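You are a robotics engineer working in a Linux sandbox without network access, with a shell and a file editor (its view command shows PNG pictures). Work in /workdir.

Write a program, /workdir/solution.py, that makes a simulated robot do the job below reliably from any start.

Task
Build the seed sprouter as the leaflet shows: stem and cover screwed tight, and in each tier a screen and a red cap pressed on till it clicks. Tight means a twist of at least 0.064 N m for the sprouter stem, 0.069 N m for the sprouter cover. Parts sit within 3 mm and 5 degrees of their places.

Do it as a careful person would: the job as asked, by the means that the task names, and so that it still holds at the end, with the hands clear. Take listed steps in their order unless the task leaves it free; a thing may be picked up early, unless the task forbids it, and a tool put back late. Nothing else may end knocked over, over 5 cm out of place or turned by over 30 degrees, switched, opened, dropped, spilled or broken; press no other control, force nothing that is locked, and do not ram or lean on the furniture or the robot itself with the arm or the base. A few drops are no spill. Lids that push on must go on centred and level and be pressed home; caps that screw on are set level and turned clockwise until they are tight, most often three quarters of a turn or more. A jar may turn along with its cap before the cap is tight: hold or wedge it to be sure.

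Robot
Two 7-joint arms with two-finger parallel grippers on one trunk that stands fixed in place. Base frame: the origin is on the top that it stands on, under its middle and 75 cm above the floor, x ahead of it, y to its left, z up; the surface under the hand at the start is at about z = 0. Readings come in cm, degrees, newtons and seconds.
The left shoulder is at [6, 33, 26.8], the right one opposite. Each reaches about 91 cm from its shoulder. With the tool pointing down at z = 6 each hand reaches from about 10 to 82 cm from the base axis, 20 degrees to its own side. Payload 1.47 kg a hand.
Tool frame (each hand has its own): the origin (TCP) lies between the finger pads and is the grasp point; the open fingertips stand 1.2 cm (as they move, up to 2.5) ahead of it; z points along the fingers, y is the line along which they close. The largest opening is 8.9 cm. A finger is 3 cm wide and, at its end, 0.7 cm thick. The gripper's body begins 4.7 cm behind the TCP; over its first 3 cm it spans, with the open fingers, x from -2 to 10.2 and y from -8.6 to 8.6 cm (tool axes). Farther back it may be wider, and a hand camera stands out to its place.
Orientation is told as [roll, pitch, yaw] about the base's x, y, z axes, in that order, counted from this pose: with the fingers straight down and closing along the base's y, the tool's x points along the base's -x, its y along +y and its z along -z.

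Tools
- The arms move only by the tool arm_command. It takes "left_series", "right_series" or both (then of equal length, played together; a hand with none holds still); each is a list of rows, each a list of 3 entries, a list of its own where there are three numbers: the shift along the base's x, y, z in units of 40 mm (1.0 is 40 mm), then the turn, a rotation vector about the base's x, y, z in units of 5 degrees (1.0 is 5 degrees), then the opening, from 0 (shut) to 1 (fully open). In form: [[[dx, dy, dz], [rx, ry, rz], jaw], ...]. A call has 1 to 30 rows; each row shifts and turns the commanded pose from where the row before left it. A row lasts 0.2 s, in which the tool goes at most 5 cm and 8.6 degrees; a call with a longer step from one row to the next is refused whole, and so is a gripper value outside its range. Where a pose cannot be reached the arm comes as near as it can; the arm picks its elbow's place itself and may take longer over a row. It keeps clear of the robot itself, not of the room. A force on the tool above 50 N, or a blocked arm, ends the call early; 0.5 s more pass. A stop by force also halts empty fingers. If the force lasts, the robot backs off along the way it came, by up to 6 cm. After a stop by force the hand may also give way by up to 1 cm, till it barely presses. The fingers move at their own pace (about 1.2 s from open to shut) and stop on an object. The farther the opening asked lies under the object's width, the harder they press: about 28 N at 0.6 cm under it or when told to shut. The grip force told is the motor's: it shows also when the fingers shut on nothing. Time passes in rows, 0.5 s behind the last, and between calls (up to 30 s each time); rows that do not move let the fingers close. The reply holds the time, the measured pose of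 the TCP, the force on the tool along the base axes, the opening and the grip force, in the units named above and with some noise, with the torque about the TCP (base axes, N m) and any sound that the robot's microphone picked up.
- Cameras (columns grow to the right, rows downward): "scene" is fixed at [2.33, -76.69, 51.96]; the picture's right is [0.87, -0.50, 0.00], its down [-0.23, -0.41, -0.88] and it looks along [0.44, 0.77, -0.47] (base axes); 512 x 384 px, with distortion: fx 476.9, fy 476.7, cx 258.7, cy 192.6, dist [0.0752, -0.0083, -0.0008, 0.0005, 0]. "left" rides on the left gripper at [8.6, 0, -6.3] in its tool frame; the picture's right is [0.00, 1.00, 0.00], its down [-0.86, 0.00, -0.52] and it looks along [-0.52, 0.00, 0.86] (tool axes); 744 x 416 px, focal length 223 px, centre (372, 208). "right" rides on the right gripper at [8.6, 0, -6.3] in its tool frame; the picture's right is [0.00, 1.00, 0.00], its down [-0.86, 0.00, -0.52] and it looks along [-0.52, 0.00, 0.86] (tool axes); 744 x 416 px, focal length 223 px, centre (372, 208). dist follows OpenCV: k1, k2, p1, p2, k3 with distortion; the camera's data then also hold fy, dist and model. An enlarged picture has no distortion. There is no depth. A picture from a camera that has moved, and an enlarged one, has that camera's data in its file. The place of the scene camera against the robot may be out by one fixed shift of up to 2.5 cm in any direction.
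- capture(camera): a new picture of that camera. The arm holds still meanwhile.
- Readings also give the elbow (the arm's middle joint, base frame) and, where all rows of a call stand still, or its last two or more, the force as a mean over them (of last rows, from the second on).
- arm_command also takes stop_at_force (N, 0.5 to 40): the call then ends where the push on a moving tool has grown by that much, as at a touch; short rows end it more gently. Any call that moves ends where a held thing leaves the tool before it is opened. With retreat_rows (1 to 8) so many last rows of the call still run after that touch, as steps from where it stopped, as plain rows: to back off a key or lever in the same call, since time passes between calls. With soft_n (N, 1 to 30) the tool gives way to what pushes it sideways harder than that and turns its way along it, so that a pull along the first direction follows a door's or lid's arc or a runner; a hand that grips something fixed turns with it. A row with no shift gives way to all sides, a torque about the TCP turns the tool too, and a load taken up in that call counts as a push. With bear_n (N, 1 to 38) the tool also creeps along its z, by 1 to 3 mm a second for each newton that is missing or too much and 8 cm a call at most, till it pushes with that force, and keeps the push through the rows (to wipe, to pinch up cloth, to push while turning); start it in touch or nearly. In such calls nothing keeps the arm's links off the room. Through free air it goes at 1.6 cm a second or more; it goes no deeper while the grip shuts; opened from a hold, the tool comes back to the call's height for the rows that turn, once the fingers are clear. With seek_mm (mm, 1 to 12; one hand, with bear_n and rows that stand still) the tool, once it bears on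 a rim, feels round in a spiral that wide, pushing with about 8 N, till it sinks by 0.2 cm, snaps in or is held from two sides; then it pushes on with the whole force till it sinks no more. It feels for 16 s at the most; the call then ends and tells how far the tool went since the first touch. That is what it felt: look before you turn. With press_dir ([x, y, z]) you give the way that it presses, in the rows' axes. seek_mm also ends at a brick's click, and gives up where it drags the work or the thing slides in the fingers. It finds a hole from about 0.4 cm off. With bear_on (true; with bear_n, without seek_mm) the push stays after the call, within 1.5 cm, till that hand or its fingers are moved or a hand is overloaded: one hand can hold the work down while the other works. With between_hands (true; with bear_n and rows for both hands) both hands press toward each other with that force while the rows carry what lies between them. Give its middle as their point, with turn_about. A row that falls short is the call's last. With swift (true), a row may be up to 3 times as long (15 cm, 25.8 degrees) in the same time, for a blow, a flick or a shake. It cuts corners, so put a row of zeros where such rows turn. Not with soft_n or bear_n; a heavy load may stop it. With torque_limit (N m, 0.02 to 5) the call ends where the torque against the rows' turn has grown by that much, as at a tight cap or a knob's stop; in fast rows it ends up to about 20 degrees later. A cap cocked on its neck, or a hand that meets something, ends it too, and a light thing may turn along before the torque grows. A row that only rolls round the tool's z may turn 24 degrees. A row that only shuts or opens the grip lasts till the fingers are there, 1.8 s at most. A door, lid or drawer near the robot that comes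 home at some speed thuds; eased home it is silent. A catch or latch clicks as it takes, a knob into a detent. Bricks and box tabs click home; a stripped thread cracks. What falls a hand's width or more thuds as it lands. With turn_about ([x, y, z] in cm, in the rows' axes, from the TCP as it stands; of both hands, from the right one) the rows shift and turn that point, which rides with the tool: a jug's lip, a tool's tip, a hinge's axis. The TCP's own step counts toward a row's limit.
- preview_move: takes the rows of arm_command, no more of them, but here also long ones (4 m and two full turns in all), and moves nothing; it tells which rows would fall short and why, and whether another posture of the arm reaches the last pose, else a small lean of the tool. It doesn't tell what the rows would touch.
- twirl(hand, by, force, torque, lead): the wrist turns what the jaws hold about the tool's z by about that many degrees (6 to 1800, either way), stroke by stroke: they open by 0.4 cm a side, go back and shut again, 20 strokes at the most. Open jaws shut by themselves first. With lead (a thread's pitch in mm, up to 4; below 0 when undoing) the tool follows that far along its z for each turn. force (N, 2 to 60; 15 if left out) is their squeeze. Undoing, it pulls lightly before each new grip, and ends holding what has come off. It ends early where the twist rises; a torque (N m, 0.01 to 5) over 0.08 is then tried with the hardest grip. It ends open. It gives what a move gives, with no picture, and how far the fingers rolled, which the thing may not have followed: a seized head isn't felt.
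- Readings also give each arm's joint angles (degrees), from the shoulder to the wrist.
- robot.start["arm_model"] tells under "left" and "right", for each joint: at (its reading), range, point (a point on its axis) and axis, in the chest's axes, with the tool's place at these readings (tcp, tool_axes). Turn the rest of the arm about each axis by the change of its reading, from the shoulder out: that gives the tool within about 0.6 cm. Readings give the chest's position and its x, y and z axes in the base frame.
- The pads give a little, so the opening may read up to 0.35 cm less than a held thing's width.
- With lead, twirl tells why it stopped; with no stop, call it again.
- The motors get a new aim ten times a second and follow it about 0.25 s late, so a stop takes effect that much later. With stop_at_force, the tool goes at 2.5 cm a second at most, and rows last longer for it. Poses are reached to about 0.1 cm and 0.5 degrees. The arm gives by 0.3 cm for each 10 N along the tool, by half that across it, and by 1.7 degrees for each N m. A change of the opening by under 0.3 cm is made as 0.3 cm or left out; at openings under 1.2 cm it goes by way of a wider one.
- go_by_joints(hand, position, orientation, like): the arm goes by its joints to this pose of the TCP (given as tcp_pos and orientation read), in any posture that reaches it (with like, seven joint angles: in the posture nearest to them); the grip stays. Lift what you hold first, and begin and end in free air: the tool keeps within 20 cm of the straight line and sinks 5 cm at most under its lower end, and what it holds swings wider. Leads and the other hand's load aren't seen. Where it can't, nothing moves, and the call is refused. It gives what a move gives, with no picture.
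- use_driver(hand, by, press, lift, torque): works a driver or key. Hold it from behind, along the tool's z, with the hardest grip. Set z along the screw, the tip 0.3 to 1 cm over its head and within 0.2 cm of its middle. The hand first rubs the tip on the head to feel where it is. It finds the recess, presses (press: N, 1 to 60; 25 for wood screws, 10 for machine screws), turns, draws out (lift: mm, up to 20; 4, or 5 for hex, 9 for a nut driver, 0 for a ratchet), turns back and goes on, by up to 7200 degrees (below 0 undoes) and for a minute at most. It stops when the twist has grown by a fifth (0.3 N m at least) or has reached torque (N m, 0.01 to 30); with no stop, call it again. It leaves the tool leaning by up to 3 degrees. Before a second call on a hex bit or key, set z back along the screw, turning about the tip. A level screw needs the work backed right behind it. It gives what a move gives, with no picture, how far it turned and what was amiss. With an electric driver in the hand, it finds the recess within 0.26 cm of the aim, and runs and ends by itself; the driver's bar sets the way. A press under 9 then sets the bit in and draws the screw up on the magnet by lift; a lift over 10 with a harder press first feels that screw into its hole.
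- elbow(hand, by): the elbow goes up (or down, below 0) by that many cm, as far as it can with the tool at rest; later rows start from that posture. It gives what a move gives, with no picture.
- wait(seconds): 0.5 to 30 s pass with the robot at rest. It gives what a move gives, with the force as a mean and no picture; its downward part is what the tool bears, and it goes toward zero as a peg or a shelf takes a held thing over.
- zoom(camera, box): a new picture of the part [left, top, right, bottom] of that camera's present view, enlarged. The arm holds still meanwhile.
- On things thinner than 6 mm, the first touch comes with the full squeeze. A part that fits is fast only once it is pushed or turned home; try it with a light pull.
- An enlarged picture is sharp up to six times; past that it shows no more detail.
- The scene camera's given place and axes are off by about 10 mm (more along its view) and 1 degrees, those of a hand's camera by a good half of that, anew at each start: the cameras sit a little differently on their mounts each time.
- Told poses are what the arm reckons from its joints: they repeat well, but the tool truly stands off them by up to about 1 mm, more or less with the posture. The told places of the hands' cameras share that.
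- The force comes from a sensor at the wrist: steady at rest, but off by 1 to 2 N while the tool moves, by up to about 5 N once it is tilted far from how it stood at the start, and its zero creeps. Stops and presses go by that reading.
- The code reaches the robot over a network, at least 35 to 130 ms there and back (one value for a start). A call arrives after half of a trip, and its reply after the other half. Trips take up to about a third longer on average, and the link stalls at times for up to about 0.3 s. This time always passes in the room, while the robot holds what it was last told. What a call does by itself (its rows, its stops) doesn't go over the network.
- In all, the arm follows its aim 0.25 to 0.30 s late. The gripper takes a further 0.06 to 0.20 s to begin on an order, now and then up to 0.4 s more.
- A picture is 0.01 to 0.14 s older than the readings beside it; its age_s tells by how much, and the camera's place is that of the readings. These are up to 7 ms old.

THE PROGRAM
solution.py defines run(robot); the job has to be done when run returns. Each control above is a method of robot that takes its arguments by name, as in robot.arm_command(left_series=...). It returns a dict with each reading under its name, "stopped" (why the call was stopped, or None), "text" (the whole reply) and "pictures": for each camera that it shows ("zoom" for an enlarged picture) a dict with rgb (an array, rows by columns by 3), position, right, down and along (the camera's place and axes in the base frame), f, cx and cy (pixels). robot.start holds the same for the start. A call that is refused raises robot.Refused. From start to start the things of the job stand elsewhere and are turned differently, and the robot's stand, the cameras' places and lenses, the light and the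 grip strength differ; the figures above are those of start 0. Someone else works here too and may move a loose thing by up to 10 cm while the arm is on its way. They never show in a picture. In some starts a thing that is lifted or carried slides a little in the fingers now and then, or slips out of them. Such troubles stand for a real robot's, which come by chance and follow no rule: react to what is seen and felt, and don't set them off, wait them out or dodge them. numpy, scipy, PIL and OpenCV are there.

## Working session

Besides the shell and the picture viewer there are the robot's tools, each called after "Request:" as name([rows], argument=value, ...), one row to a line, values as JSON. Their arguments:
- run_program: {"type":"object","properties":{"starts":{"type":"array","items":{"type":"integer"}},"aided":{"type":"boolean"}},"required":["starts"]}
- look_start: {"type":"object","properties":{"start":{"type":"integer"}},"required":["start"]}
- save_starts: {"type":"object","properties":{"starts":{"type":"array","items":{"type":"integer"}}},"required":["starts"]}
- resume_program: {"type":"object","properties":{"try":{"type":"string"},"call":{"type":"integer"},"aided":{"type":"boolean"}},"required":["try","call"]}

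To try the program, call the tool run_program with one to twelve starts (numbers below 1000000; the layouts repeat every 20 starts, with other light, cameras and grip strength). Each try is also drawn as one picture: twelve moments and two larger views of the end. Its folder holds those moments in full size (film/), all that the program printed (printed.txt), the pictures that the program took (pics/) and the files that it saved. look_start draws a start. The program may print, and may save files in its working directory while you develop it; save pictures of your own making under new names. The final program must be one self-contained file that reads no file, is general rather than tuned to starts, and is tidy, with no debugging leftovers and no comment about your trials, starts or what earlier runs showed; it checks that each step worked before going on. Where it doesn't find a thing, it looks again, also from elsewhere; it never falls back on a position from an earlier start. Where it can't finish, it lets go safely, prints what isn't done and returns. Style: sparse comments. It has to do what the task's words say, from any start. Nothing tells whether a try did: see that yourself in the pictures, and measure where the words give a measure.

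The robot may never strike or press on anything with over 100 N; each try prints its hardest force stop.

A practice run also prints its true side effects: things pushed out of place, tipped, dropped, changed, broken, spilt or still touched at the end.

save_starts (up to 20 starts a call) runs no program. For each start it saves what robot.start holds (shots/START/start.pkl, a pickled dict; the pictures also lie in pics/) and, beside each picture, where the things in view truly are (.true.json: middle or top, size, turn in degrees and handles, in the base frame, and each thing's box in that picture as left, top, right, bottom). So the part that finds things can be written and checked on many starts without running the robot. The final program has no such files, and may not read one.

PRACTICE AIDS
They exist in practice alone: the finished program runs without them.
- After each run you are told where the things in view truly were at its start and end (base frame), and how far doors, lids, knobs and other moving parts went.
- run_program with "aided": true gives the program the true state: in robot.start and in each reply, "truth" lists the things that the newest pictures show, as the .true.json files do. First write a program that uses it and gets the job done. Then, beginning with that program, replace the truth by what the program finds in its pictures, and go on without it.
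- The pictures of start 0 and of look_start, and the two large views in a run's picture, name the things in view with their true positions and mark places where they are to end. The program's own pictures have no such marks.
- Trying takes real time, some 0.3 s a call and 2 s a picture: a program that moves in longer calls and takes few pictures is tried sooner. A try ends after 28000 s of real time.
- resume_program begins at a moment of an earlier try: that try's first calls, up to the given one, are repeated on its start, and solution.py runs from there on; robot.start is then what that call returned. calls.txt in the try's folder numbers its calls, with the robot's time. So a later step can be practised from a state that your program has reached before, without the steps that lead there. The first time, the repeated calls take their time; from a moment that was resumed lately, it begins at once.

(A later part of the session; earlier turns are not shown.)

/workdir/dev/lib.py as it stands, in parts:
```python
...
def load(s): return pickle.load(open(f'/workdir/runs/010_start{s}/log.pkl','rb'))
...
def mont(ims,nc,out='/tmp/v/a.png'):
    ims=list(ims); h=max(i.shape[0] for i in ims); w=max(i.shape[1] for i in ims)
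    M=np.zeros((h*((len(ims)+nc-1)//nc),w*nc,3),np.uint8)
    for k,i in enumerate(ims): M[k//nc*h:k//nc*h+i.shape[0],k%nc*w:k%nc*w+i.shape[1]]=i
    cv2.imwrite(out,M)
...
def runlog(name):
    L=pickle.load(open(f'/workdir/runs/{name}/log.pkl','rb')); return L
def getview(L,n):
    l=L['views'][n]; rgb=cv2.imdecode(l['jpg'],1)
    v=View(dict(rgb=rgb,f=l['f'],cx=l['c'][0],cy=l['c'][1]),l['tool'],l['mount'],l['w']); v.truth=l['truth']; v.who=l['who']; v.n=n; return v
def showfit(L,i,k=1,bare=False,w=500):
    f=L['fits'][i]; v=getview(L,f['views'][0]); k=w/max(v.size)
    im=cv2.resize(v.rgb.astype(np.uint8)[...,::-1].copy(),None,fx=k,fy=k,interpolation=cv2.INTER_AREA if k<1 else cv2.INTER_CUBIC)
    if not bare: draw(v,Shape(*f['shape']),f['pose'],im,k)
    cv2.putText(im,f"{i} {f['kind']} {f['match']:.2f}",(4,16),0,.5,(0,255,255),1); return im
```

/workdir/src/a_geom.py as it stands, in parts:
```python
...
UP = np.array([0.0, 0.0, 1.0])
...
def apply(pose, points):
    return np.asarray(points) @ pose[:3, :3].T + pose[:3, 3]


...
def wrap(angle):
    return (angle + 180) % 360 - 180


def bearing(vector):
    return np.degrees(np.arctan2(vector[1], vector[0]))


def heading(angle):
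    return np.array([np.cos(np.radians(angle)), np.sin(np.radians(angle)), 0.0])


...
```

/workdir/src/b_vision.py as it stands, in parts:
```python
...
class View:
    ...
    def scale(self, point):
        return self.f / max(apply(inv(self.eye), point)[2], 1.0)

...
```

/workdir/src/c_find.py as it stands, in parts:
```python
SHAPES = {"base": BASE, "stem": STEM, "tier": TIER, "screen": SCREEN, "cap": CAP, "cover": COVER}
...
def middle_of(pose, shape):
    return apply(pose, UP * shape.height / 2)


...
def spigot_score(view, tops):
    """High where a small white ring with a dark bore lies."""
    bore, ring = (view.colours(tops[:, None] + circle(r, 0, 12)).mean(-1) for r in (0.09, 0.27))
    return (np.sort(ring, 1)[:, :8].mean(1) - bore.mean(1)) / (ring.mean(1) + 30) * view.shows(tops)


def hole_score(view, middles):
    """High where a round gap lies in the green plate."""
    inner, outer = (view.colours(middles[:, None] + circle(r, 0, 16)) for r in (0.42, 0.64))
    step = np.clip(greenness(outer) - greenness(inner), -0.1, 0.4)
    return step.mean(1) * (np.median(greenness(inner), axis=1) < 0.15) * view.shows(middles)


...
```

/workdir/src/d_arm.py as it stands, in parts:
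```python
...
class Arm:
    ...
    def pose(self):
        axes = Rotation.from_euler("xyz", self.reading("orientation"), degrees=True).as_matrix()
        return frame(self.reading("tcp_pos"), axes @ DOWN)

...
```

```bash
cd /workdir && python3 - <<'E'
exec(open('dev/lib.py').read())
ims=[]
for r,i in (('015_start3',20),('015_start10',22),('015_start1',42)):
    L=runlog(r); ims.append(showfit(L,i,bare=True,w=600))
    f=L['fits'][i]; v=getview(L,f['views'][0]); pose=f['pose']
    ang=np.arange(-180,180,.5); ring=3.6*np.array([heading(a) for a in ang])
    sc=(spigot_score(v,apply(pose,ring+1.6*UP)) if f['kind']=='tier' else hole_score(v,apply(pose,ring+.3*UP)))
    print(r,sc.max(),ang[sc.argmax()],np.sort(sc[np.abs(wrap(ang-ang[sc.argmax()]))>15])[-1],v.size,v.scale(pose[:3,3]))
mont(ims,3)
E
```

```text
015_start3 0.14252427 -0.5 0.007690245 [744 416] 25.075588050928072
015_start10 0.09036846 -180.0 0.012050369 [744 416] 31.218752127357927
015_start1 0.09727675 97.5 0.02214534 [744 416] 31.527450863598755
```

View /tmp/v/a.png

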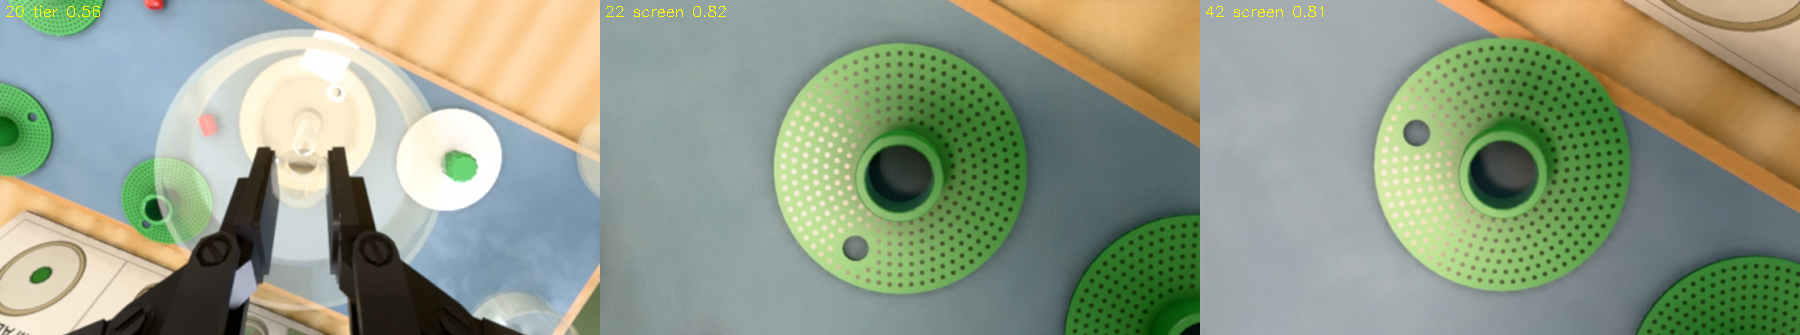

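```bash
cd /workdir && cat > dev/marks.py <<'E'
exec(open('dev/lib.py').read())
rows=[]
for r in sorted(glob.glob('runs/015_*')):
    L=runlog(r[5:])
    for i,f in enumerate(L['fits']):
        if f['kind'] not in('tier','screen'): continue
        who=[w for w in f['who'] if w in('inspect','pick','in_hand','on_stack')][-1]
        v=getview(L,f['views'][0]); pose=f['pose']
        ang=np.arange(-180,180,.5); ring=3.6*np.array([heading(a) for a in ang])
        sc=(spigot_score(v,apply(pose,ring+1.6*UP)) if f['kind']=='tier' else hole_score(v,apply(pose,ring+.3*UP)))
        nm='sprouter tier' if f['kind']=='tier' else 'seed screen'
        ts=[t for t in v.truth if t['name']==nm]; c=middle_of(pose,SHAPES[f['kind']])
        t=min(ts,key=lambda t:norm(c-t['centre'])) if ts else None
        d=norm(c-t['centre']) if t else 99
        e=wrap(bearing(pose[:3,0])+ang[sc.argmax()]-(t['yaw']-90)) if t else 0
        rows.append((r[9:],i,f['kind'],who,f['match'],d,sc.max(),np.sort(sc[np.abs(wrap(ang-ang[sc.argmax()]))>15])[-1],e))
pickle.dump(rows,open('/tmp/marks.pkl','wb'))
for k in('tier','screen'):
  for w in('inspect','pick','in_hand','on_stack'):
    R=[x for x in rows if x[2]==k and x[3]==w]; G=[x for x in R if x[5]<.6]
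    print(k,w,len(G),'best',np.percentile([x[6] for x in G],[0,10,50]),'second',np.percentile([x[7] for x in G],[50,90,100]),'err',np.percentile([abs(x[8]) for x in G],[50,90,100]),'match',np.percentile([x[4] for x in G],[0,10,50]))
    for x in R:
        if x[5]>=.6 and w!='on_stack' or abs(x[8])>4 and x[5]<.6: print('    ',x[0],x[1],np.array(x[4:]))
print([ (x[0],x[1],x[2],round(x[4],2),round(x[5],1),round(float(x[6]),2)) for x in rows if x[3]=='on_stack' and x[5]>2])
E
python3 dev/marks.py
```

```text
tier inspect 37 best [0.343 0.362 0.487] second [0.006 0.035 0.051] err [0.085 0.5   1.002] match [0.52  0.528 0.743]
tier pick 30 best [0.387 0.393 0.496] second [0.004 0.009 0.029] err [0.372 0.845 1.232] match [0.62  0.73  0.762]
     start1 18 [ 0.161  5.439  0.021  0.014 45.671]
tier in_hand 30 best [0.117 0.133 0.317] second [0.021 0.043 0.056] err [0.45  0.868 1.459] match [0.549 0.556 0.634]
tier on_stack 24 best [0.446 0.487 0.605] second [0.029 0.04  0.043] err [0.498 0.5   0.532] match [0.34  0.4   0.491]
screen inspect 29 best [0.09  0.095 0.212] second [0.012 0.024 0.033] err [0.002 0.501 1.026] match [0.807 0.817 0.838]
screen pick 21 best [0.126 0.141 0.334] second [0.    0.016 0.04 ] err [0.331 0.718 1.364] match [0.777 0.794 0.818]
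     start2 23 [   0.113    9.827    0.028    0.028 -163.787]
screen in_hand 20 best [0.221 0.23  0.283] second [0.    0.019 0.021] err [0.241 0.575 0.741] match [0.773 0.793 0.85 ]
screen on_stack 32 best [0.201 0.23  0.284] second [0.017 0.031 0.04 ] err [0.644 1.097 1.487] match [0.624 0.775 0.835]
[('start1', 19, 'tier', 0.32, np.float64(18.1), 0.0), ('start1', 43, 'screen', 0.41, np.float64(3.4), 0.05), ('start1', 44, 'screen', 0.42, np.float64(4.3), 0.05), ('start10', 23, 'screen', 0.45, np.float64(19.7), 0.03), ('start10', 24, 'screen', 0.41, np.float64(19.7), 0.03), ('start10', 37, 'screen', 0.28, np.float64(20.3), 0.09), ('start10', 38, 'screen', 0.29, np.float64(21.0), 0.04), ('start10', 40, 'screen', 0.26, np.float64(20.4), 0.05), ('start10', 41, 'screen', 0.28, np.float64(20.9), 0.04), ('start10', 44, 'screen', 0.27, np.float64(20.4), 0.05), ('start10', 45, 'screen', 0.24, np.float64(21.0), 0.04), ('start10', 47, 'screen', 0.25, np.float64(20.4), 0.05), ('start10', 48, 'screen', 0.29, np.float64(20.9), 0.05), ('start10', 50, 'screen', 0.28, np.float64(20.5), 0.04), ('start10', 51, 'screen', 0.29, np.float64(21.0), 0.04), ('start16', 39, 'screen', 0.37, np.float64(3.1), 0.07), ('start16', 40, 'screen', 0.31, np.float64(4.8), 0.05), ('start16', 41, 'screen', 0.38, np.float64(3.3), 0.07), ('start16', 42, 'screen', 0.4, np.float64(4.7), 0.07), ('start16', 43, 'screen', 0.37, np.float64(3.2), 0.12), ('start16', 44, 'screen', 0.4, np.float64(4.7), 0.06), ('start16', 45, 'screen', 0.37, np.float64(3.2), 0.08), ('start16', 46, 'screen', 0.33, np.float64(5.1), 0.06), ('start16', 47, 'screen', 0.37, np.float64(2.9), 0.14), ('start16', 48, 'screen', 0.32, np.float64(4.5), 0.04), ('start2', 24, 'screen', 0.51, np.float64(19.2), 0.03), ('start2', 25, 'screen', 0.47, np.float64(19.2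), 0.03), ('start3', 21, 'tier', 0.21, np.float64(19.3), 0.05), ('start3', 26, 'tier', 0.21, np.float64(17.0), 0.07), ('start3', 31, 'tier', 0.23, np.float64(16.8), 0.07), ('start3', 36, 'tier', 0.21, np.float64(17.2), 0.07), ('start3', 41, 'tier', 0.21, np.float64(17.1), 0.07), ('start9', 35, 'tier', 0.33, np.float64(3.5), 0.12), ('start9', 37, 'tier', 0.35, np.float64(3.8), 0.09), ('start9', 39, 'tier', 0.35, np.float64(3.9), 0.11), ('start9', 41, 'tier', 0.34, np.float64(3.7), 0.12), ('start9', 43, 'tier', 0.34, np.float64(3.8), 0.09)]
```

```bash
cd /workdir && awk '$1>=204 && $1<=300' runs/015_start0/dev.txt | sed -E 's/ +/ /g; s/\{.stop_at_force.: ([0-9]+)\}/s\1/; s/; the commanded pose is now the measured one//' | cut -c1-190
```

```text
 204 510.9 l go_by 0 [27.89 28.61 23.02] [ 0.2 22. -90. ] F [0. 0. 0.1] w 8.87 q [ 39. -44. -6. 153. -22. 85. 130.]
 205 510.9 FIT 36 inspect tier v [51] m 0.72 d [-0.01 -0.03 0.01] turn 0.4 err [ 0.09 -0.04 -0.1 ] true [27.8, 29.9, 2.4] yaw -98.0 tilt 0
 205 510.9 -> find_mark tier v 51 dir 172.9
 205 510.9 == pick left tier
 206 517.3 l go_by 0 [28.69 30.89 23.02] [ 0. 24.2 52.8] F [-0.4 -0.1 0. ] w 8.87 q [ 1. -36. -10. 147. 11. 85. -137.]
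 207 518.9 l arm_c 1 [28.69 30.89 23.01] [ 0. 24.2 52.8] F [-0.3 -0.1 0.1] w 3.6
 208 525.8 l arm_c 9 s7 [28.66 30.9 7.56] [ 0.1 24.2 52.9] F [-0.1 0.3 0.1] w 3.6
 209 525.8 FIT 37 pick tier v [52] m 0.62 d [-0.02 0.04 0.01] turn 0.0 err [ 0.07 -0. -0.09] true [27.8, 29.9, 2.4] yaw -98.0 tilt 0
 209 525.8 -> find_mark tier v 52 dir 172.6
 210 527.1 l arm_c 2 [28.67 30.9 7.58] [ 0.1 24.2 52.8] F [-0.1 0.4 0.5] w 3.6
 211 530.1 l arm_c 12 s7 [28.64 30.94 4.39] [ 0.1 24.2 52.8] F [-0.3 0.1 0.3] w 3.6
 212 531.5 l arm_c 1 [28.64 30.94 4.39] [ 0.1 24.2 52.8] F [-0.1 -0.1 0.2] w 2.32
 213 533.0 l arm_c 5 [28.67 30.96 7.44] [ 0.1 24.2 52.9] F [-0.7 0.2 -0.7] w 2.32
 213 533.0 == insert left
 214 535.2 l arm_c 8 [28.63 30.95 23.03] [ 0.1 24.2 52.8] F [ 0. 0.2 -0.6] w 2.32
 215 537.0 l go_by 0 [40.73 9.65 23.04] [-0.1 24.2 59.7] F [-0.1 0.2 -0.2] w 2.32 q [ 42. -8. -19. 127. 24. 66. -108.]
 216 539.3 l arm_c 3 s7 [40.77 9.71 19.1 ] [ 0. 24.2 59.8] F [ 0.3 0.1 -1. ] w 2.32
 217 539.3 FIT 38 sight_stack stack v [53] m 0.53 d [0.04 0.04 0.03] turn 0.3 err [ 0.09 0.07 -0.03] true [35.1, -0.1, 3.0] yaw -91.0 tilt 0
 218 544.6 l arm_c 6 s7 [35.81 1.09 19.18] [-0.1 24.2 59.8] F [ 0. -0.1 -0.8] w 2.32
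 219 544.6 FIT 39 in_hand tier v [54] m 0.63 d [ 0.01 0.03 -0.07] turn 0.4 err [ 0.06 -0.01 -0.05] true [35.1, 0.0, 17.1] yaw -91.0 tilt 0
 219 544.6 -> find_mark tier v 54 dir 179.4
 220 545.9 l arm_c 2 [35.79 1.12 19.23] [ 0. 24.1 60.3] F [ 0.1 -0.2 -0.5] w 2.32
 221 552.5 l arm_c 30 s6 [35.76 1.07 11.94] [ 0. 24.1 60.3] F [-0.1 0.3 -0.5] w 2.32
 222 554.9 l arm_c 9 s6 [35.81 1.06 10.43] [ 0.1 24.1 60.3] F [-0.7 0.6 0.9] w 2.32 >> TOUCH9
 223 556.1 l arm_c 1 [35.81 1.06 10.42] [ 0.1 24.1 60.3] F [-0.2 0.2 0.1] w 3.6
 224 557.7 l arm_c 5 [35.83 1.02 13.42] [ 0. 24.1 60.3] F [-0.7 0.3 -0.5] w 3.6
 224 557.7 == on_stack tier left
 225 559.3 l arm_c 5 [35.87 1.06 23.05] [ 0. 24.1 60.3] F [-0.6 -0.1 -0.7] w 3.6
 226 561.2 l go_by 0 [34.14 1.91 23.04] [ 0. 22.1 120. ] F [-0.8 0.3 -0.3] w 3.6 q [ 9. -29. 36. 146. 35. 41. -39.]
 227 562.8 l arm_c 1 [34.16 1.93 23.01] [ -0.1 22.2 120. ] F [-0.6 0. 0.2] w 8.87
 228 562.8 FIT 40 on_stack tier v [55] m 0.49 d [ 0.04 -0.09 -0.01] turn 1.0 err [ 0.09 0.01 -0.04] true [35.1, -0.1, 8.4] yaw -90.0 tilt 0
 228 562.8 -> find_mark tier v 55 dir 179.6
 228 562.8 == add screen
 229 565.4 l go_by 0 [24.86 55.04 35.03] [ 0.3 -0.1 -89.7] F [-0.5 -0.1 0.3] w 8.87 q [-49. -36. -0. 129. 0. 87. 41.]
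 230 568.5 r go_by 0 [ 20.74 -18.18 22.99] [ 0.2 22.1 119.9] F [ 0.4 -0.4 0.3] w 2.68 q [ 71. -46. -4. 154. -20. 87. 132.]
 231 570.3 r arm_c 1 [ 20.74 -18.18 22.99] [ 0.2 22.1 119.9] F [ 0.3 -0.4 0.3] w 8.87
 232 570.3 FIT 41 inspect screen v [56] m 0.89 d [-0.04 -0.01 0.12] turn 0.8 err [0.09 0.01 0.06] true [21.5, -18.8, 1.6] yaw 94.0 tilt 6
 232 570.3 -> find_mark screen v 56 dir 4.0
 232 570.3 == pick right screen
 233 571.5 r go_by 0 [ 20.5 -17.75 23.05] [ -5.4 27.6 126.5] F [ 0.6 -1.3 0.3] w 8.87 q [ 70. -49. 4. 157. -22. 84. 129.]
 234 572.9 r arm_c 1 [ 20.49 -17.74 23.04] [ -5.3 27.7 126.7] F [ 0.4 -0.7 0.2] w 4.36
 235 580.4 r arm_c 10 s7 [ 20.54 -17.8 6.45] [ -5.4 27.7 126.6] F [ 0.2 -0.5 0.2] w 4.36
 236 580.4 FIT 42 pick screen v [57] m 0.82 d [-0.01 0.03 -0.05] turn 0.3 err [0.07 0.04 0.01] true [21.5, -18.8, 1.6] yaw 94.0 tilt 6
 236 580.4 -> find_mark screen v 57 dir 3.6
 237 581.5 r arm_c 2 [ 20.54 -17.79 6.34] [ -5.4 27.7 126.2] F [ 0.2 -0.5 0.4] w 4.36
 238 584.1 r arm_c 10 s7 [ 20.52 -17.74 3.87] [ -5.4 27.7 126.1] F [ 0.4 -0.3 0.6] w 4.36
 239 585.5 r arm_c 1 [ 20.51 -17.75 3.87] [ -5.4 27.7 126.2] F [ 0.3 -0.3 0.5] w 3.24
 240 587.1 r arm_c 5 [ 20.48 -17.75 6.9 ] [ -5.5 27.6 126.1] F [ 0.4 -0.6 0.1] w 3.24
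 240 587.1 == insert right
 241 589.3 r arm_c 8 [ 20.48 -17.74 22.97] [ -5.5 27.6 126.1] F [ 0.5 -0.5 0. ] w 3.24
 242 594.9 r go_by 0 [41.65 -9.29 23.04] [ -0.1 24. -55.3] F [-0.8 0.3 -0.4] w 3.24 q [ 44. -5. -21. 123. 23. 68. -112.]
 243 597.3 r arm_c 3 s7 [41.57 -9.31 19. ] [ -0.1 24. -55.4] F [-0.2 0.1 0. ] w 3.24
 244 597.3 FIT 43 sight_stack stack v [58] m 0.55 d [ 0.09 -0.04 0.03] turn 0.3 err [0.15 0.03 0. ] true [35.1, -0.1, 3.0] yaw -91.0 tilt 0
 244 597.3 -> find_mark tier v 58 dir 179.6
 245 602.6 r arm_c 6 s7 [35.99 -1.12 19.09] [ -0.1 24. -55.3] F [-0.3 -0.1 -0.2] w 3.2
 246 602.6 FIT 44 in_hand screen v [59] m 0.88 d [ 0.11 -0.08 -0.01] turn 0.2 err [ 0.06 -0.04 0. ] true [35.3, -0.1, 16.7] yaw -86.0 tilt 0
 246 602.6 -> find_mark screen v 59 dir 184.1
 247 603.8 r arm_c 2 [35.83 -1.08 19.04] [ -0.1 24. -59.8] F [-0.5 -0.1 -0.4] w 3.2
 248 609.5 r arm_c 30 s6 [35.84 -1.02 13.31] [ -0.1 23.9 -59.8] F [-0.4 0. -0.2] w 3.2 >> TOUCH26
 249 628.3 r arm_c 6 {'bear_n': 8, 'seek_mm': 3} [35.78 -0.89 10.55] [ 0.1 24.1 -59.8] F [-1.7 1. 7.2] w 3.08 >> the right tool went since the first touch: [-0.09, 0.12, -0.13]
 250 629.9 r arm_c 1 [35.76 -0.92 10.54] [ 0.1 24.1 -59.8] F [-0.5 0. 0.1] w 4.36
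 251 631.5 r arm_c 5 [35.66 -1.07 13.1 ] [ -0.4 23.9 -61. ] F [-0.4 -0.1 -0.5] w 4.36
 251 631.5 == on_stack screen right
 252 633.1 r arm_c 5 [35.71 -1.03 22.89] [ -0.3 23.9 -61. ] F [-0.4 0. -0.3] w 4.36
 253 635.0 r go_by 0 [34.62 -1.99 23.03] [ -0.1 22.1 -120. ] F [-0.1 0.2 0.4] w 4.36 q [ 8. -28. 35. 145. 35. 41. -40.]
 254 636.4 r arm_c 1 [34.6 -1.99 22.98] [ -0.1 22.1 -119.9] F [-0.4 0. 0.3] w 8.87
 255 636.4 FIT 45 on_stack screen v [60] m 0.84 d [0.05 0.14 0.02] turn 0.4 err [ 0.08 -0.04 0.01] true [35.2, 0.1, 8.3] yaw -83.0 tilt 0
 255 636.4 FIT 46 on_stack screen v [60] m 0.54 d [0.02 0.06 0.05] turn 1.1 err [ 0.04 -0.09 1.34] true [35.2, 0.1, 8.3] yaw -83.0 tilt 0
 255 636.4 == add cap
 256 638.4 r go_by 0 [47.11 -4.25 22.98] [ -0.1 21.9 -149.9] F [-0.6 -0.2 0.4] w 8.87 q [ 40. -7. -4. 132. -4. 33. 9.]
 258 640.0 r arm_c 4 [ 52.09 -12.99 23. ] [ -0.1 21.9 -149.9] F [-0.2 -0.2 0.4] w 8.87
 259 640.0 -> locate_cap v [61, 62] lean 90 dir -86.2 err [ 0.11 -0.08 -0.02] true [50.2, -7.7, 1.7] yaw -176.0 tilt 90
 259 640.0 == pick right cap
 260 643.4 r go_by 0 [50.22 -6.16 23.05] [ 0.2 0.2 -86. ] F [-0.3 -0.1 0.1] w 8.87 q [ 30. 9. 2. 106. -0. 65. -63.]
 261 645.1 r arm_c 1 [50.2 -6.21 23. ] [ 0. 0. -86.1] F [-0.1 -0.1 0.2] w 2.72
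 262 652.5 r arm_c 10 s7 [50.21 -6.18 6.65] [ 0. 0. -86.1] F [-0.1 0.1 0.3] w 2.72
 263 652.5 FIT 47 pick cap v [63] m 0.63 d [-0.01 -0.01 -0. ] turn 0.0 err [ 0.1 -0.08 -0.02] true [50.2, -7.7, 1.7] yaw -176.0 tilt 90
 264 653.7 r arm_c 2 [50.21 -6.19 6.66] [ 0.1 0. -86.1] F [-0.1 0. 0.2] w 2.72
 265 656.7 r arm_c 12 s7 [50.23 -6.2 3.65] [ 0. 0. -86.1] F [-0.1 -0.1 0.3] w 2.72
 266 658.0 r arm_c 1 [50.23 -6.19 3.67] [ 0.1 0. -86.1] F [0.1 0.2 0.7] w 1.51
 267 659.6 r arm_c 5 [50.2 -6.16 6.72] [ 0.1 0. -86.1] F [ 0. -0.3 -0.1] w 1.51
 267 659.6 == hand_over right
 268 661.9 r arm_c 8 [50.13 -6.16 23.09] [ 0. 0. -86.1] F [-0.2 -0.1 0.1] w 1.51
 269 665.8 r go_by 0 [50.02 -2.54 23.02] [ 0.3 -45. 90. ] F [-0.6 0.1 0.2] w 1.51 q [ -2. 4. 24. 122. 56. 50. 76.]
 270 671.7 r arm_c 8 s7 [49.96 -2.56 10.13] [ 0.2 -44.9 89.7] F [-0.5 0. 0.1] w 1.51
 271 673.5 l arm_c 1 [24.99 54.96 35.03] [ 0. 0. -89.9] F [ 0. 0.1 -0.2] w 2.39
 272 676.1 l go_by 0 [49.99 9.3 22.96] [ -0.1 -45.1 -89.8] F [-0.3 0.5 -0.5] w 2.39 q [ -1. 0. 14. 126. 55. 57. 70.]
 273 681.1 l arm_c 7 s7 [49.94 3.63 14.1 ] [ -0.1 -45.1 -89.8] F [-0.6 0. -0.2] w 2.39
 274 681.1 FIT 48 hand_over cap v [64] m 0.72 d [-0.02 0.02 -0.01] turn 0.4 err [ 0.08 -0.06 0.03] true [49.9, 0.0, 9.9] yaw -67.0 tilt 45
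 275 683.1 l arm_c 2 [50.03 3.61 14.11] [ -0.1 -45.1 -89.8] F [-0.2 0.2 0.1] w 2.39
 276 688.8 l arm_c 27 s3 [49.99 1.31 11.83] [ -0.1 -45.1 -89.8] F [-0.1 0.5 0.1] w 2.39 >> TOUCH26
 277 689.8 l arm_c 2 [50. 1.55 12.05] [ -0.1 -45.1 -89.8] F [-0.5 0. -0.1] w 2.39
 278 691.2 l arm_c 1 [49.99 1.54 12.04] [ -0.2 -45.1 -89.8] F [-1.2 0.1 -0.1] w 1.6
 279 692.4 r arm_c 1 [49.98 -2.69 10.05] [ 0.2 -44.9 89.6] F [-0.6 -0.1 -0.2] w 2.72
 280 693.9 r arm_c 5 [49.96 -6.94 14.29] [ 0.1 -44.9 89.6] F [-0.6 -0.1 -0.3] w 2.72
 281 695.5 r arm_c 4 [ 49.97 -16.93 18.34] [ 0.2 -44.9 89.6] F [-0.4 0.1 0. ] w 2.72
 281 695.5 == insert left
 282 696.7 r arm_c 3 [ 49.95 -16.91 22.93] [ 0.1 -44.9 89.6] F [-0.5 0.1 -0.4] w 2.72
 283 698.6 r go_by 0 [ 24.97 -54.98 34.97] [-0.3 0.1 90.1] F [-0.1 0. 0. ] w 2.72 q [-48. -36. -1. 129. -0. 87. 41.]
 284 700.4 l arm_c 6 [50. 1.56 23.03] [ -0.1 -45.1 -89.8] F [-0.7 -0.1 -0.1] w 1.6
 285 705.4 l go_by 0 [32. 0. 23.02] [ 0. -0.2 -0.3] F [-0.6 0. -0.2] w 1.6 q [ 59. -9. -7. 127. -1. 62. -127.]
 286 709.5 l arm_c 6 s7 [32.02 0.01 14.61] [ 0. -0.2 -0.3] F [-0.2 0.1 0.3] w 1.6
 287 709.5 FIT 49 sight_stack stack v [65] m 0.56 d [ 0.04 -0.06 -0.05] turn 0.1 err [ 0.17 -0.03 -0.05] true [35.1, -0.1, 3.0] yaw -91.0 tilt 0
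 287 709.5 -> find_mark tier v 65 dir 184.8
 288 709.5 FIT 50 in_hand cap v [66] m 0.80 d [ 0.08 -0.02 -0.16] turn 0.7 err [ 0.12 -0.01 -0.05] true [31.6, 0.0, 11.9] yaw 16.0 tilt 0
 289 711.1 l arm_c 2 [31.97 -0.37 14.72] [ 0. -0.8 4.9] F [ 0. 0.3 -0.3] w 1.6
 290 715.8 l arm_c 29 s6 [32.02 -0.43 12.09] [ 0. -0.8 4.9] F [0. 0.4 0. ] w 1.6 >> TOUCH21
 291 719.2 l arm_c 6 {'bear_n': 8, 'seek_mm': 3} [32. -0.48 11.4 ] [-0.1 -0.4 4.9] F [-0.6 0.5 0.5] w 1.6 >> the left tool went since the first touch: [-0.06, 0.0, -0.74] | stopped in row 6 
 292 721.0 l arm_c 9 s13 [32.03 -0.57 11.38] [-0.2 -0.5 4.9] F [-0.2 0.5 1.1] w 1.6 >> TOUCH6
 293 723.3 l arm_c 12 s20 [32.05 -0.55 11.27] [-0.2 -0.5 4.9] F [-0.8 0.6 0.8] w 1.6 >> heard: snap | TOUCH9
 294 724.9 l arm_c 1 [32.05 -0.55 11.27] [-0.2 -0.5 4.9] F [-0.3 0.1 -0.1] w 2.16
 295 726.4 l arm_c 5 [31.99 -0.54 14.29] [-0.3 -0.5 4.9] F [-0.2 0.1 -0.4] w 2.16
 295 726.4 == on_stack cap left
 296 728.0 l arm_c 5 [31.97 -0.51 23. ] [-0.3 -0.5 4.9] F [-0.4 0.2 -0.4] w 2.16
 297 730.5 l go_by 0 [30.6 1.54 22.98] [ 0.4 21.9 120.1] F [-0.5 0.2 -0.3] w 2.16 q [ 12. -35. 37. 149. 38. 44. -37.]
 298 732.3 l arm_c 1 [30.62 1.53 23.01] [ 0.1 21.8 119.9] F [-0.6 -0.3 0.6] w 8.87
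 299 732.3 FIT 51 on_stack cap v [67] m 0.93 d [ 0.04 -0.18 0.07] turn 0.2 err [0.12 0. 0.02] true [31.6, -0.6, 8.5] yaw 21.0 tilt 0
 299 732.3 == add tier
 300 735.1 l go_by 0 [50.03 33.42 23. ] [ 0.2 22.1 -179.9] F [-0.1 0.4 -0.2] w 8.87 q [-44. -26. 42. 143. 30. 38. -23.]
```

```bash
cd /workdir && cat > dev/turns.py <<'E'
import pickle,sys,glob,numpy as np
for r in sorted(glob.glob(f'/workdir/runs/{sys.argv[1]}_*')):
    try: L=pickle.load(open(r+'/log.pkl','rb'))
    except Exception: continue
    last={}; out=[]; base=None
    for v in L['views']:
        for t in v['truth'] or []:
            if t['name']=='sprouter base': base=t['centre']
        for t in v['truth'] or []:
            c=t['centre']
            if t['name'] in('sprouter tier','sprouter base','seed screen') and base and np.hypot(c[0]-base[0],c[1]-base[1])<1 and c[2]<12.5:
                k=t['name'].split()[1][0]+str(int((c[2]-3.5)//3+1))
                if k not in last or abs(t['yaw']-last[k])>=2: out.append(f"{v['call']}:{k}={t['yaw']:.0f}"); last[k]=t['yaw']
    print(r.split('/')[-1],' '.join(out))
E
python3 dev/turns.py 015; grep -c "seek_mm" runs/015_*/dev.txt | tr '\n' ' '
```

```text
015_start0 3:b0=-90 90:t1=-90 116:s1=-91 228:t2=-90 255:t1=-92 255:s1=-93 255:t2=-84 255:s2=-83 323:t3=-90 349:s3=-89 450:b0=-92
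015_start1 3:b0=-90 106:t1=-89 132:s1=-89 215:t2=-90 257:s2=-90
015_start10 3:b0=-90 89:t1=-89 194:t2=-93
015_start14 3:b0=-90 89:t1=-90 115:s1=-90 245:t2=-90 272:s2=-90 354:t3=-90 379:s3=-90 452:t1=-96 452:s1=-95 452:t3=-96 452:s3=-96 452:t2=-97 452:s2=-96 452:b0=-98
015_start15 3:b0=-90 86:t1=-90 113:s1=-91 165:t2=-89 191:s2=-89
015_start16 3:b0=-90 89:t1=-90 115:s1=-90 179:t1=-88 204:t2=-90
015_start18 3:b0=-90 89:t1=-90 115:s1=-89 193:t2=-90 220:s2=-90 266:t2=-88 266:s2=-88 291:t3=-89 316:s3=-89 378:s3=-87 407:t1=-108 407:s1=-108 407:t3=-106 407:s3=-105 407:t2=-105 407:s2=-105 407:b0=-108
015_start2 3:b0=-90 90:t1=-91 238:t2=-90 265:s2=-90 344:t3=-90 370:s3=-90 491:t3=-94 491:s3=-94 491:b0=-92 547:s2=-92 547:t2=-92 558:t1=-93 558:b0=-94
015_start24 3:b0=-90
015_start3 3:b0=-90
015_start5 3:b0=-90 86:t1=-90 112:s1=-89 199:t2=-89 226:s2=-90 293:t3=-90 319:s3=-90 401:t1=-106 401:s1=-105 401:t3=-105 401:s3=-105 401:t2=-105 401:s2=-105 401:b0=-108
015_start9 3:b0=-90 86:t1=-89 113:s1=-89 158:t1=-87 158:s1=-86
runs/015_start0/dev.txt:4 runs/015_start1/dev.txt:1 runs/015_start10/dev.txt:1 runs/015_start14/dev.txt:1 runs/015_start15/dev.txt:0 runs/015_start16/dev.txt:1 runs/015_start18/dev.txt:1 runs/015_start2/dev.txt:2 runs/015_start24/dev.txt:0 runs/015_start3/dev.txt:0 runs/015_start5/dev.txt:0 runs/015_start9/dev.txt:2 
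```

```bash
cd /workdir && cat > dev/seg.sh <<'E'
#!/bin/bash
# seg.sh run from to
awk -v a=$2 -v b=$3 '$1>=a && $1<=b' /workdir/runs/$1/dev.txt | sed -E 's/ +/ /g; s/\[ /[/g; s/ \]/]/g; s/\{.stop_at_force.: ([0-9]+)\}/s\1/; s/; the commanded pose is now the measured one//; s/arm_c //; s/go_by 0/GO/; s/ q \[.*\]$//' | grep -E "${4:-.}" | cut -c1-${5:-190}
E
chmod +x dev/seg.sh; grep -n -E "seek_mm|TROUBLE|== add" runs/015_start2/dev.txt | sed -E 's/ +/ /g' | cut -c1-200; grep -E "seek_mm" runs/015_start{1,3,5,9,10,14,15,16,18}/dev.txt | sed -E 's/ +/ /g' | cut -c1-250
```

```text
36: 35 58.2 == add stem
69: 63 198.3 == add tier
104: 90 259.3 == add screen
113: 96 272.4 TROUBLE pick the screen is not where it was expected
129: 110 303.5 == add cap
141: 121 329.3 TROUBLE pick the left hand met something on its way
217: 194 490.6 l arm_c 6 {'bear_n': 8, 'seek_mm': 3} [31.87 -0.11 8.7 ] [ 0.2 -2.1 -1.3] F [-0.2 0.5 0.9] w 1.55 >> the left tool went since the first touch: [-0.05, -0.06, -0.74] | stopped in row 6 (
240: 213 529.5 == add tier
273: 238 579.6 == add screen
309: 265 637.6 == add cap
371: 320 758.6 == add tier
403: 344 809.6 == add screen
438: 370 865.9 == add cap
449: 380 888.8 TROUBLE pick the right hand met something on its way
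499: 429 998.2 TROUBLE pick the right hand met something on its way
555: 483 1124.4 l arm_c 6 {'bear_n': 8, 'seek_mm': 3} [31.69 0.09 14.49] [-0.5 -1.1 1.4] F [ 2.6 -2.6 7.8] w 1.6 >> the left tool went since the first touch: [-0.28, 0.38, -0.02]
578: 502 1161.4 == add cover
584: 506 1168.6 TROUBLE pick go_by_joints was refused: it found no way there; nothing moved
671: 582 2434.2 TROUBLE add the cover could not be fitted
runs/015_start1/dev.txt: 251 628.1 r arm_c 6 {'bear_n': 8, 'seek_mm': 3} [36.03 -0.44 10.56] [ 0.4 24. -24.4] F [ 0.3 -0.9 0.4] w 3.07 >> the right tool went since the first touch: [-0.36, -0.06, -2.71] | stopped in row 6 (right hand): it sank and be
runs/015_start9/dev.txt: 107 294.6 r arm_c 6 {'bear_n': 8, 'seek_mm': 3} [35.87 -1.05 7.64] [ 0.6 23.3 -44.2] F [ 0.8 -0.2 1.7] w 3.27 >> the right tool went since the first touch: [-0.24, -0.07, -2.72] | stopped in row 6 (right hand): it sank and be
runs/015_start9/dev.txt: 150 400.1 r arm_c 6 {'bear_n': 8, 'seek_mm': 3} [31.54 -0.22 8.48] [ 0.2 -1.7 -0.1] F [0.6 0.2 1.2] w 1.58 >> the right tool went since the first touch: [-0.21, -0.31, 0.03] | stopped in row 6 (right hand): it sank and bears 
runs/015_start10/dev.txt: 188 488.7 l arm_c 6 {'bear_n': 8, 'seek_mm': 3} [35.56 1.29 10.37] [-0.6 25.2 63.9] F [ 1.9 -1.3 -0.7] w 2.24 >> the left tool went since the first touch: [-0.21, 0.09, -0.06] | stopped in row 6 (left hand): it sank and bear
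runs/015_start14/dev.txt: 441 1085.9 l arm_c 6 {'bear_n': 8, 'seek_mm': 3} [35.02 0.23 17.58] [ 0.8 -0.3 -139.6] F [ 4.2 -3.2 6.6] w 3.0 >> the left tool went since the first touch: [-0.14, 0.43, 0.03]
runs/015_start16/dev.txt: 171 468.3 l arm_c 6 {'bear_n': 8, 'seek_mm': 3} [31.53 -0.08 8.47] [-1. -1.6 0.2] F [-0.5 0.2 1.6] w 1.56 >> the left tool went since the first touch: [-0.24, -0.1, 0.03] | stopped in row 6 (left hand): it sank and bears aga
runs/015_start18/dev.txt: 259 647.2 r arm_c 6 {'bear_n': 8, 'seek_mm': 3} [31.54 -0.32 11.35] [ 0.9 -1.4 -0.6] F [2.8 0.5 0.7] w 1.61 >> the right tool went since the first touch: [-0.37, -0.3, 0.08] | stopped in row 6 (right hand): it sank and bears
```

```bash
cd /workdir && for p in "9 100 108" "9 144 153" "16 165 174" "18 253 262" "10 181 190" "1 245 252" "14 434 443" "2 477 484"; do set -- $p; echo "== $1"; dev/seg.sh 015_start$1 $2 $3 "FIT|TOUCH|seek|mark|s6|TROUBLE" 170; done
```

```text
== 9
 101 271.9 FIT 24 sight_stack stack v [28] m 0.46 d [0.09 -0.12 0.18] turn 0.1 err [0.06 -0.07 0.04] true [35.0, 0.0, 3.0] yaw -90.0 tilt 0
 101 271.9 -> find_mark tier v 28 dir 180.3
 103 277.2 FIT 25 in_hand screen v [29] m 0.80 d [0.01 0. 0.02] turn 0.3 err [0.03 -0.05 0.01] true [35.1, 0.0, 16.8] yaw -90.0 tilt 0
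 103 277.2 -> find_mark screen v 29 dir 180.0
 105 285.2 r 30 s6 [36. -1.01 11.65] [0.3 24.2 -44.1] F [0.8 0. 0.2] w 3.27
 106 287.5 r 19 s6 [36.07 -0.99 10.37] [0.3 24.2 -44.1] F [0.5 -0.3 0.9] w 3.27 >> TOUCH8
 107 294.6 r 6 {'bear_n': 8, 'seek_mm': 3} [35.87 -1.05 7.64] [0.6 23.3 -44.2] F [0.8 -0.2 1.7] w 3.27 >> the right tool went since the first touch: [-0.24, -0.07, -2.72]
== 9
 146 384.5 FIT 30 sight_stack stack v [35] m 0.53 d [-0. 0.02 -0.05] turn 0.4 err [0.05 -0.05 -0.01] true [35.0, 0.0, 3.0] yaw -90.0 tilt 0
 146 384.5 -> find_mark tier v 35 dir 180.4
 147 384.5 FIT 31 in_hand cap v [36] m 0.80 d [0.1 -0. -0.17] turn 0.9 err [0.04 0. -0.05] true [31.5, -0.1, 8.9] yaw 2.0 tilt 1
 149 391.1 r 29 s6 [31.69 -0.01 9.17] [-0.4 -0.8 0.4] F [0.6 0.1 0.4] w 1.58 >> TOUCH21
 150 400.1 r 6 {'bear_n': 8, 'seek_mm': 3} [31.54 -0.22 8.48] [0.2 -1.7 -0.1] F [0.6 0.2 1.2] w 1.58 >> the right tool went since the first touch: [-0.21, -0.31, 0.03] | 
 151 401.9 r 9 s13 [31.61 -0.19 8.44] [0.1 -1.7 -0.1] F [0.9 0.3 1.1] w 1.58 >> TOUCH6
 152 404.2 r 12 s20 [31.58 -0.2 8.43] [0.1 -1.8 -0.1] F [1.2 -0.1 1.8] w 1.58 >> TOUCH8
== 16
 167 453.1 FIT 31 sight_stack stack v [38] m 0.54 d [0.05 0.03 -0.05] turn 0.3 err [0.06 0.07 -0.05] true [35.0, 0.0, 3.0] yaw -90.0 tilt 0
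 167 453.1 -> find_mark tier v 38 dir 180.1
 168 453.1 FIT 32 in_hand cap v [39] m 0.81 d [0.09 -0.01 -0.21] turn 0.9 err [-0.02 0.04 -0.05] true [31.5, 0.0, 8.8] yaw -10.0 tilt 0
 170 459.5 l 29 s6 [31.8 0.07 9.18] [-0.3 -0.6 0.2] F [-0.1 -0.1 0.1] w 1.6 >> TOUCH21
 171 468.3 l 6 {'bear_n': 8, 'seek_mm': 3} [31.53 -0.08 8.47] [-1. -1.6 0.2] F [-0.5 0.2 1.6] w 1.56 >> the left tool went since the first touch: [-0.24, -0.1, 0.03] | st
 172 470.1 l 9 s13 [31.62 -0.16 8.47] [-1. -1.6 0.3] F [-0.2 0.5 1.9] w 1.56 >> TOUCH6
 173 472.6 l 12 s20 [31.59 -0.11 8.32] [-1.1 -1.7 0.3] F [0.1 0.1 0.6] w 1.6 >> heard: snap | TOUCH9
== 18
 255 631.6 FIT 47 sight_stack stack v [55] m 0.65 d [-0.08 0.05 -0.01] turn 0.5 err [0.05 -0.05 -0.03] true [35.0, 0.0, 3.0] yaw -90.0 tilt 0
 255 631.6 -> find_mark tier v 55 dir 180.0
 256 631.6 FIT 48 in_hand cap v [56] m 0.80 d [0.03 0.01 -0.02] turn 0.4 err [0.06 0.02 -0.] true [31.5, -0.1, 12.0] yaw 164.0 tilt 0
 258 637.9 r 29 s6 [31.88 -0.02 12.01] [0.4 -0.5 -0.1] F [-0.1 1.1 0.3] w 1.61 >> TOUCH20
 259 647.2 r 6 {'bear_n': 8, 'seek_mm': 3} [31.54 -0.32 11.35] [0.9 -1.4 -0.6] F [2.8 0.5 0.7] w 1.61 >> the right tool went since the first touch: [-0.37, -0.3, 0.08] | 
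 260 649.1 r 9 s13 [31.58 -0.28 11.16] [0.8 -1.3 -0.6] F [1.7 0. -0.2] w 1.61 >> heard: snap | TOUCH7
== 10
 183 458.6 FIT 33 sight_stack stack v [44] m 0.50 d [0.03 0.12 -0.01] turn 0.1 err [0.05 -0.04 0.03] true [35.0, 0.0, 3.0] yaw -90.0 tilt 0
 185 463.9 FIT 34 in_hand tier v [45] m 0.63 d [-0.07 -0.12 0.03] turn 0.5 err [-0.01 0.04 -0.05] true [35.0, -0.2, 17.2] yaw -95.0 tilt 0
 185 463.9 -> find_mark tier v 45 dir 175.3
 187 468.9 l 30 s6 [35.77 1.2 16.12] [0.1 24.1 59.6] F [-0.2 0.2 -0.9] w 2.31 >> TOUCH15
 188 488.7 l 6 {'bear_n': 8, 'seek_mm': 3} [35.56 1.29 10.37] [-0.6 25.2 63.9] F [1.9 -1.3 -0.7] w 2.24 >> the left tool went since the first touch: [-0.21, 0.09, -0.06] 
== 1
 246 609.0 FIT 47 sight_stack stack v [59] m 0.41 d [0.15 -0.03 -0.09] turn 0.2 err [0.14 0.03 0.04] true [35.0, 0.0, 3.0] yaw -90.0 tilt 0
 246 609.0 -> find_mark tier v 59 dir 180.4
 248 614.4 FIT 48 in_hand screen v [60] m 0.85 d [0.08 0. -0.02] turn 0.1 err [0.07 -0. -0.06] true [35.2, 0.1, 16.8] yaw -89.0 tilt 0
 248 614.4 -> find_mark screen v 60 dir 180.4
 250 621.5 r 30 s6 [36.3 -0.44 13.29] [0. 24. -24.7] F [0.1 -0.8 0.2] w 3.07 >> TOUCH26
 251 628.1 r 6 {'bear_n': 8, 'seek_mm': 3} [36.03 -0.44 10.56] [0.4 24. -24.4] F [0.3 -0.9 0.4] w 3.07 >> the right tool went since the first touch: [-0.36, -0.06, -2.71]
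== 14
 436 1059.0 FIT 73 sight_stack stack v [80] m 0.59 d [-0. 0.02 0.03] turn 0.3 err [0.13 -0.07 -0.02] true [35.1, -0.1, 3.0] yaw -90.0 tilt 0
 438 1063.7 FIT 74 in_hand cover v [81] m 0.60 d [0.03 -0.04 -0.04] turn 0.3 err [-0.01 -0.07 0.02] true [35.2, -0.2, 17.1] yaw -49.0 tilt 0
 440 1068.5 l 24 s6 [35.17 -0.2 17.98] [-0.1 -0.2 -138.7] F [-0.8 0. -1.2] w 3.0 >> TOUCH15
 441 1085.9 l 6 {'bear_n': 8, 'seek_mm': 3} [35.02 0.23 17.58] [0.8 -0.3 -139.6] F [4.2 -3.2 6.6] w 3.0 >> the left tool went since the first touch: [-0.14, 0.43, 0.03]
== 2
 479 1100.7 FIT 70 sight_stack stack v [109] m 0.60 d [-0.14 -0.04 -0.02] turn 0.5 err [0.01 -0.09 0.] true [35.1, -0.1, 3.0] yaw -91.0 tilt 0
 479 1100.7 -> find_mark tier v 109 dir 180.5
 480 1100.7 FIT 71 in_hand cap v [110] m 0.83 d [-0. -0.08 -0.2] turn 1.1 err [0.06 -0.03 0.04] true [31.6, -0.2, 14.8] yaw 29.0 tilt 1
 482 1106.8 l 29 s6 [31.94 -0.21 15.25] [0.3 -0.7 0.2] F [0.2 0.6 0.1] w 1.6 >> TOUCH21
 483 1124.4 l 6 {'bear_n': 8, 'seek_mm': 3} [31.69 0.09 14.49] [-0.5 -1.1 1.4] F [2.6 -2.6 7.8] w 1.6 >> the left tool went since the first touch: [-0.28, 0.38, -0.02]
 484 1126.1 l 9 s13 [31.72 0.05 14.5] [-0.4 -1.2 0.4] F [0.5 0.8 1.3] w 1.6 >> TOUCH6
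```

```bash
cd /workdir && python3 - <<'E'
import glob,re
for r in sorted(glob.glob('runs/015_*')):
    L=open(r+'/dev.txt').read().split('\n')
    for i,l in enumerate(L):
        if 'in_hand cap' in l:
            o=re.search(r'd \[(.*?)\].*turn (\S+) err \[(.*?)\]',l); out=['d',' '.join(o[1].split()),'t',o[2]]
            z0=None
            for m in L[i+1:i+40]:
                if '== add' in m or 'clear_hands' in m: break
                if 'push_cap' in m: out.append('PUSH')
                if 'on_stack cap v' in m: out.append('seen'+re.search(r'd \[.*?(\S+) *\]',m)[1]+'/'+re.search(r'true \[.*, (\S+)\]',m)[1])
                g=re.search(r'arm_c \d+ (\{.*\})? *\[ *(\S+) +(\S+) +(\S+) *\]',m)
                if not g: continue
                if z0 is None: z0=float(g[4])-3.5; continue
                if g[1] and ": 7}" not in g[1]: out.append(f"{re.findall(r'[0-9]+',g[1])[0]}N:{float(g[4])-z0:.2f}"+('*' if 'snap' in m else '')+('' if 'TOUCH' in m or 'seek' in m else '?'))
            print(r[9:],' '.join(out))
E
```

```text
start0 d 0.05 -0. -0.26 t 1.9 6N:0.83 8N:0.02* seen0.14/5.5
start0 d 0.08 -0.02 -0.16 t 0.7 6N:0.87 8N:0.18 13N:0.16 20N:0.05* seen0.07/8.5
start0 d -0.06 0.02 -0.19 t 0.8 6N:0.19 13N:0.19 20N:0.18 seen0.12/11.7 PUSH 5N:0.84 20N:0.76* seen-0./11.5
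start1 d 0.02 0.04 -0.06 t 0.6 6N:0.26 13N:0.26 20N:0.26 seen0.4/5.7 PUSH 5N:1.08 20N:1.07 30N:1.08 40N:0.94* seen0.26/5.5
start10 d 0.15 -0.06 -0.15 t 0.9 6N:0.06 13N:0.05 20N:-0.07* seen-0.23/5.5
start14 d 0.09 -0.01 -0.22 t 0.4 6N:0.21 13N:0.21 20N:0.20 seen0.17/5.7 PUSH 5N:0.87 20N:0.87 30N:0.86 40N:0.88 seen0.16/5.7 PUSH 5N:0.87 20N:0.87 30N:0.87 40N:0.89 seen0.2/5.7
start14 d 0.04 0.02 -0.08 t 0.8 6N:0.22 13N:0.22 20N:0.21 seen0.19/8.7 PUSH 5N:0.88 20N:0.88 30N:0.90 40N:0.76* seen0.07/8.5
start14 d 0.08 -0. -0.21 t 0.4 6N:0.20 13N:0.20 20N:0.15* seen0.07/11.5
start15 d 0.07 0.02 0.02 t 0.3 6N:0.14 13N:0.14 20N:0.04* seen0.14/5.5
start16 d 0.09 -0.01 -0.21 t 0.9 6N:0.88 8N:0.17 13N:0.17 20N:0.02* seen0.32/5.5
start18 d 0.03 0.03 -0.17 t 0.2 6N:0.14 13N:0.14 20N:0.13 seen0.33/5.7 PUSH 5N:0.84 20N:0.70* seen0.21/5.5
start18 d 0.03 0.01 -0.02 t 0.4 6N:0.89 8N:0.23 13N:0.04* seen0.06/8.5
start18 d 0.08 -0.05 -0.14 t 0.4 6N:0.15 13N:0.15 20N:0.03* seen0.08/11.5
start2 d -0.14 -0.04 -0.37 t 2.5 6N:0.82 8N:0.10 13N:0.08 20N:0.07 seen-0.07/5.7 PUSH 5N:0.52 20N:0.52 30N:0.40* seen-0.22/5.5
start2 d 0. -0. -0.17 t 0.2 6N:0.20 13N:0.20 20N:0.20 seen0.31/8.7 PUSH 5N:0.87 20N:0.86 30N:0.84 40N:0.75* seen0.18/8.5
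start2 d -0. -0.08 -0.2 t 1.1 6N:0.88 8N:0.12 13N:0.13 20N:0.13 seen0.25/11.7 PUSH 5N:0.76 20N:0.75 30N:0.63* seen0.13/11.5
start5 d -0.01 0.03 -0.1 t 0.8 6N:0.19 13N:0.19 20N:0.05* seen0.04/5.5
start5 d 0.09 0.06 -0.23 t 1.1 6N:0.21 13N:0.21 20N:0.09* seen0.06/8.5
start5 d 0.01 -0. -0.36 t 0.4 6N:0.19 13N:0.19 20N:0.18 seen0.19/11.7 PUSH 5N:0.63 20N:0.61* seen0.08/11.5
start9 d 0.1 -0. -0.17 t 0.9 6N:0.92 8N:0.23 13N:0.19 20N:0.18 seen0.38/5.7 PUSH 5N:0.86 20N:0.77* seen0.23/5.5
```

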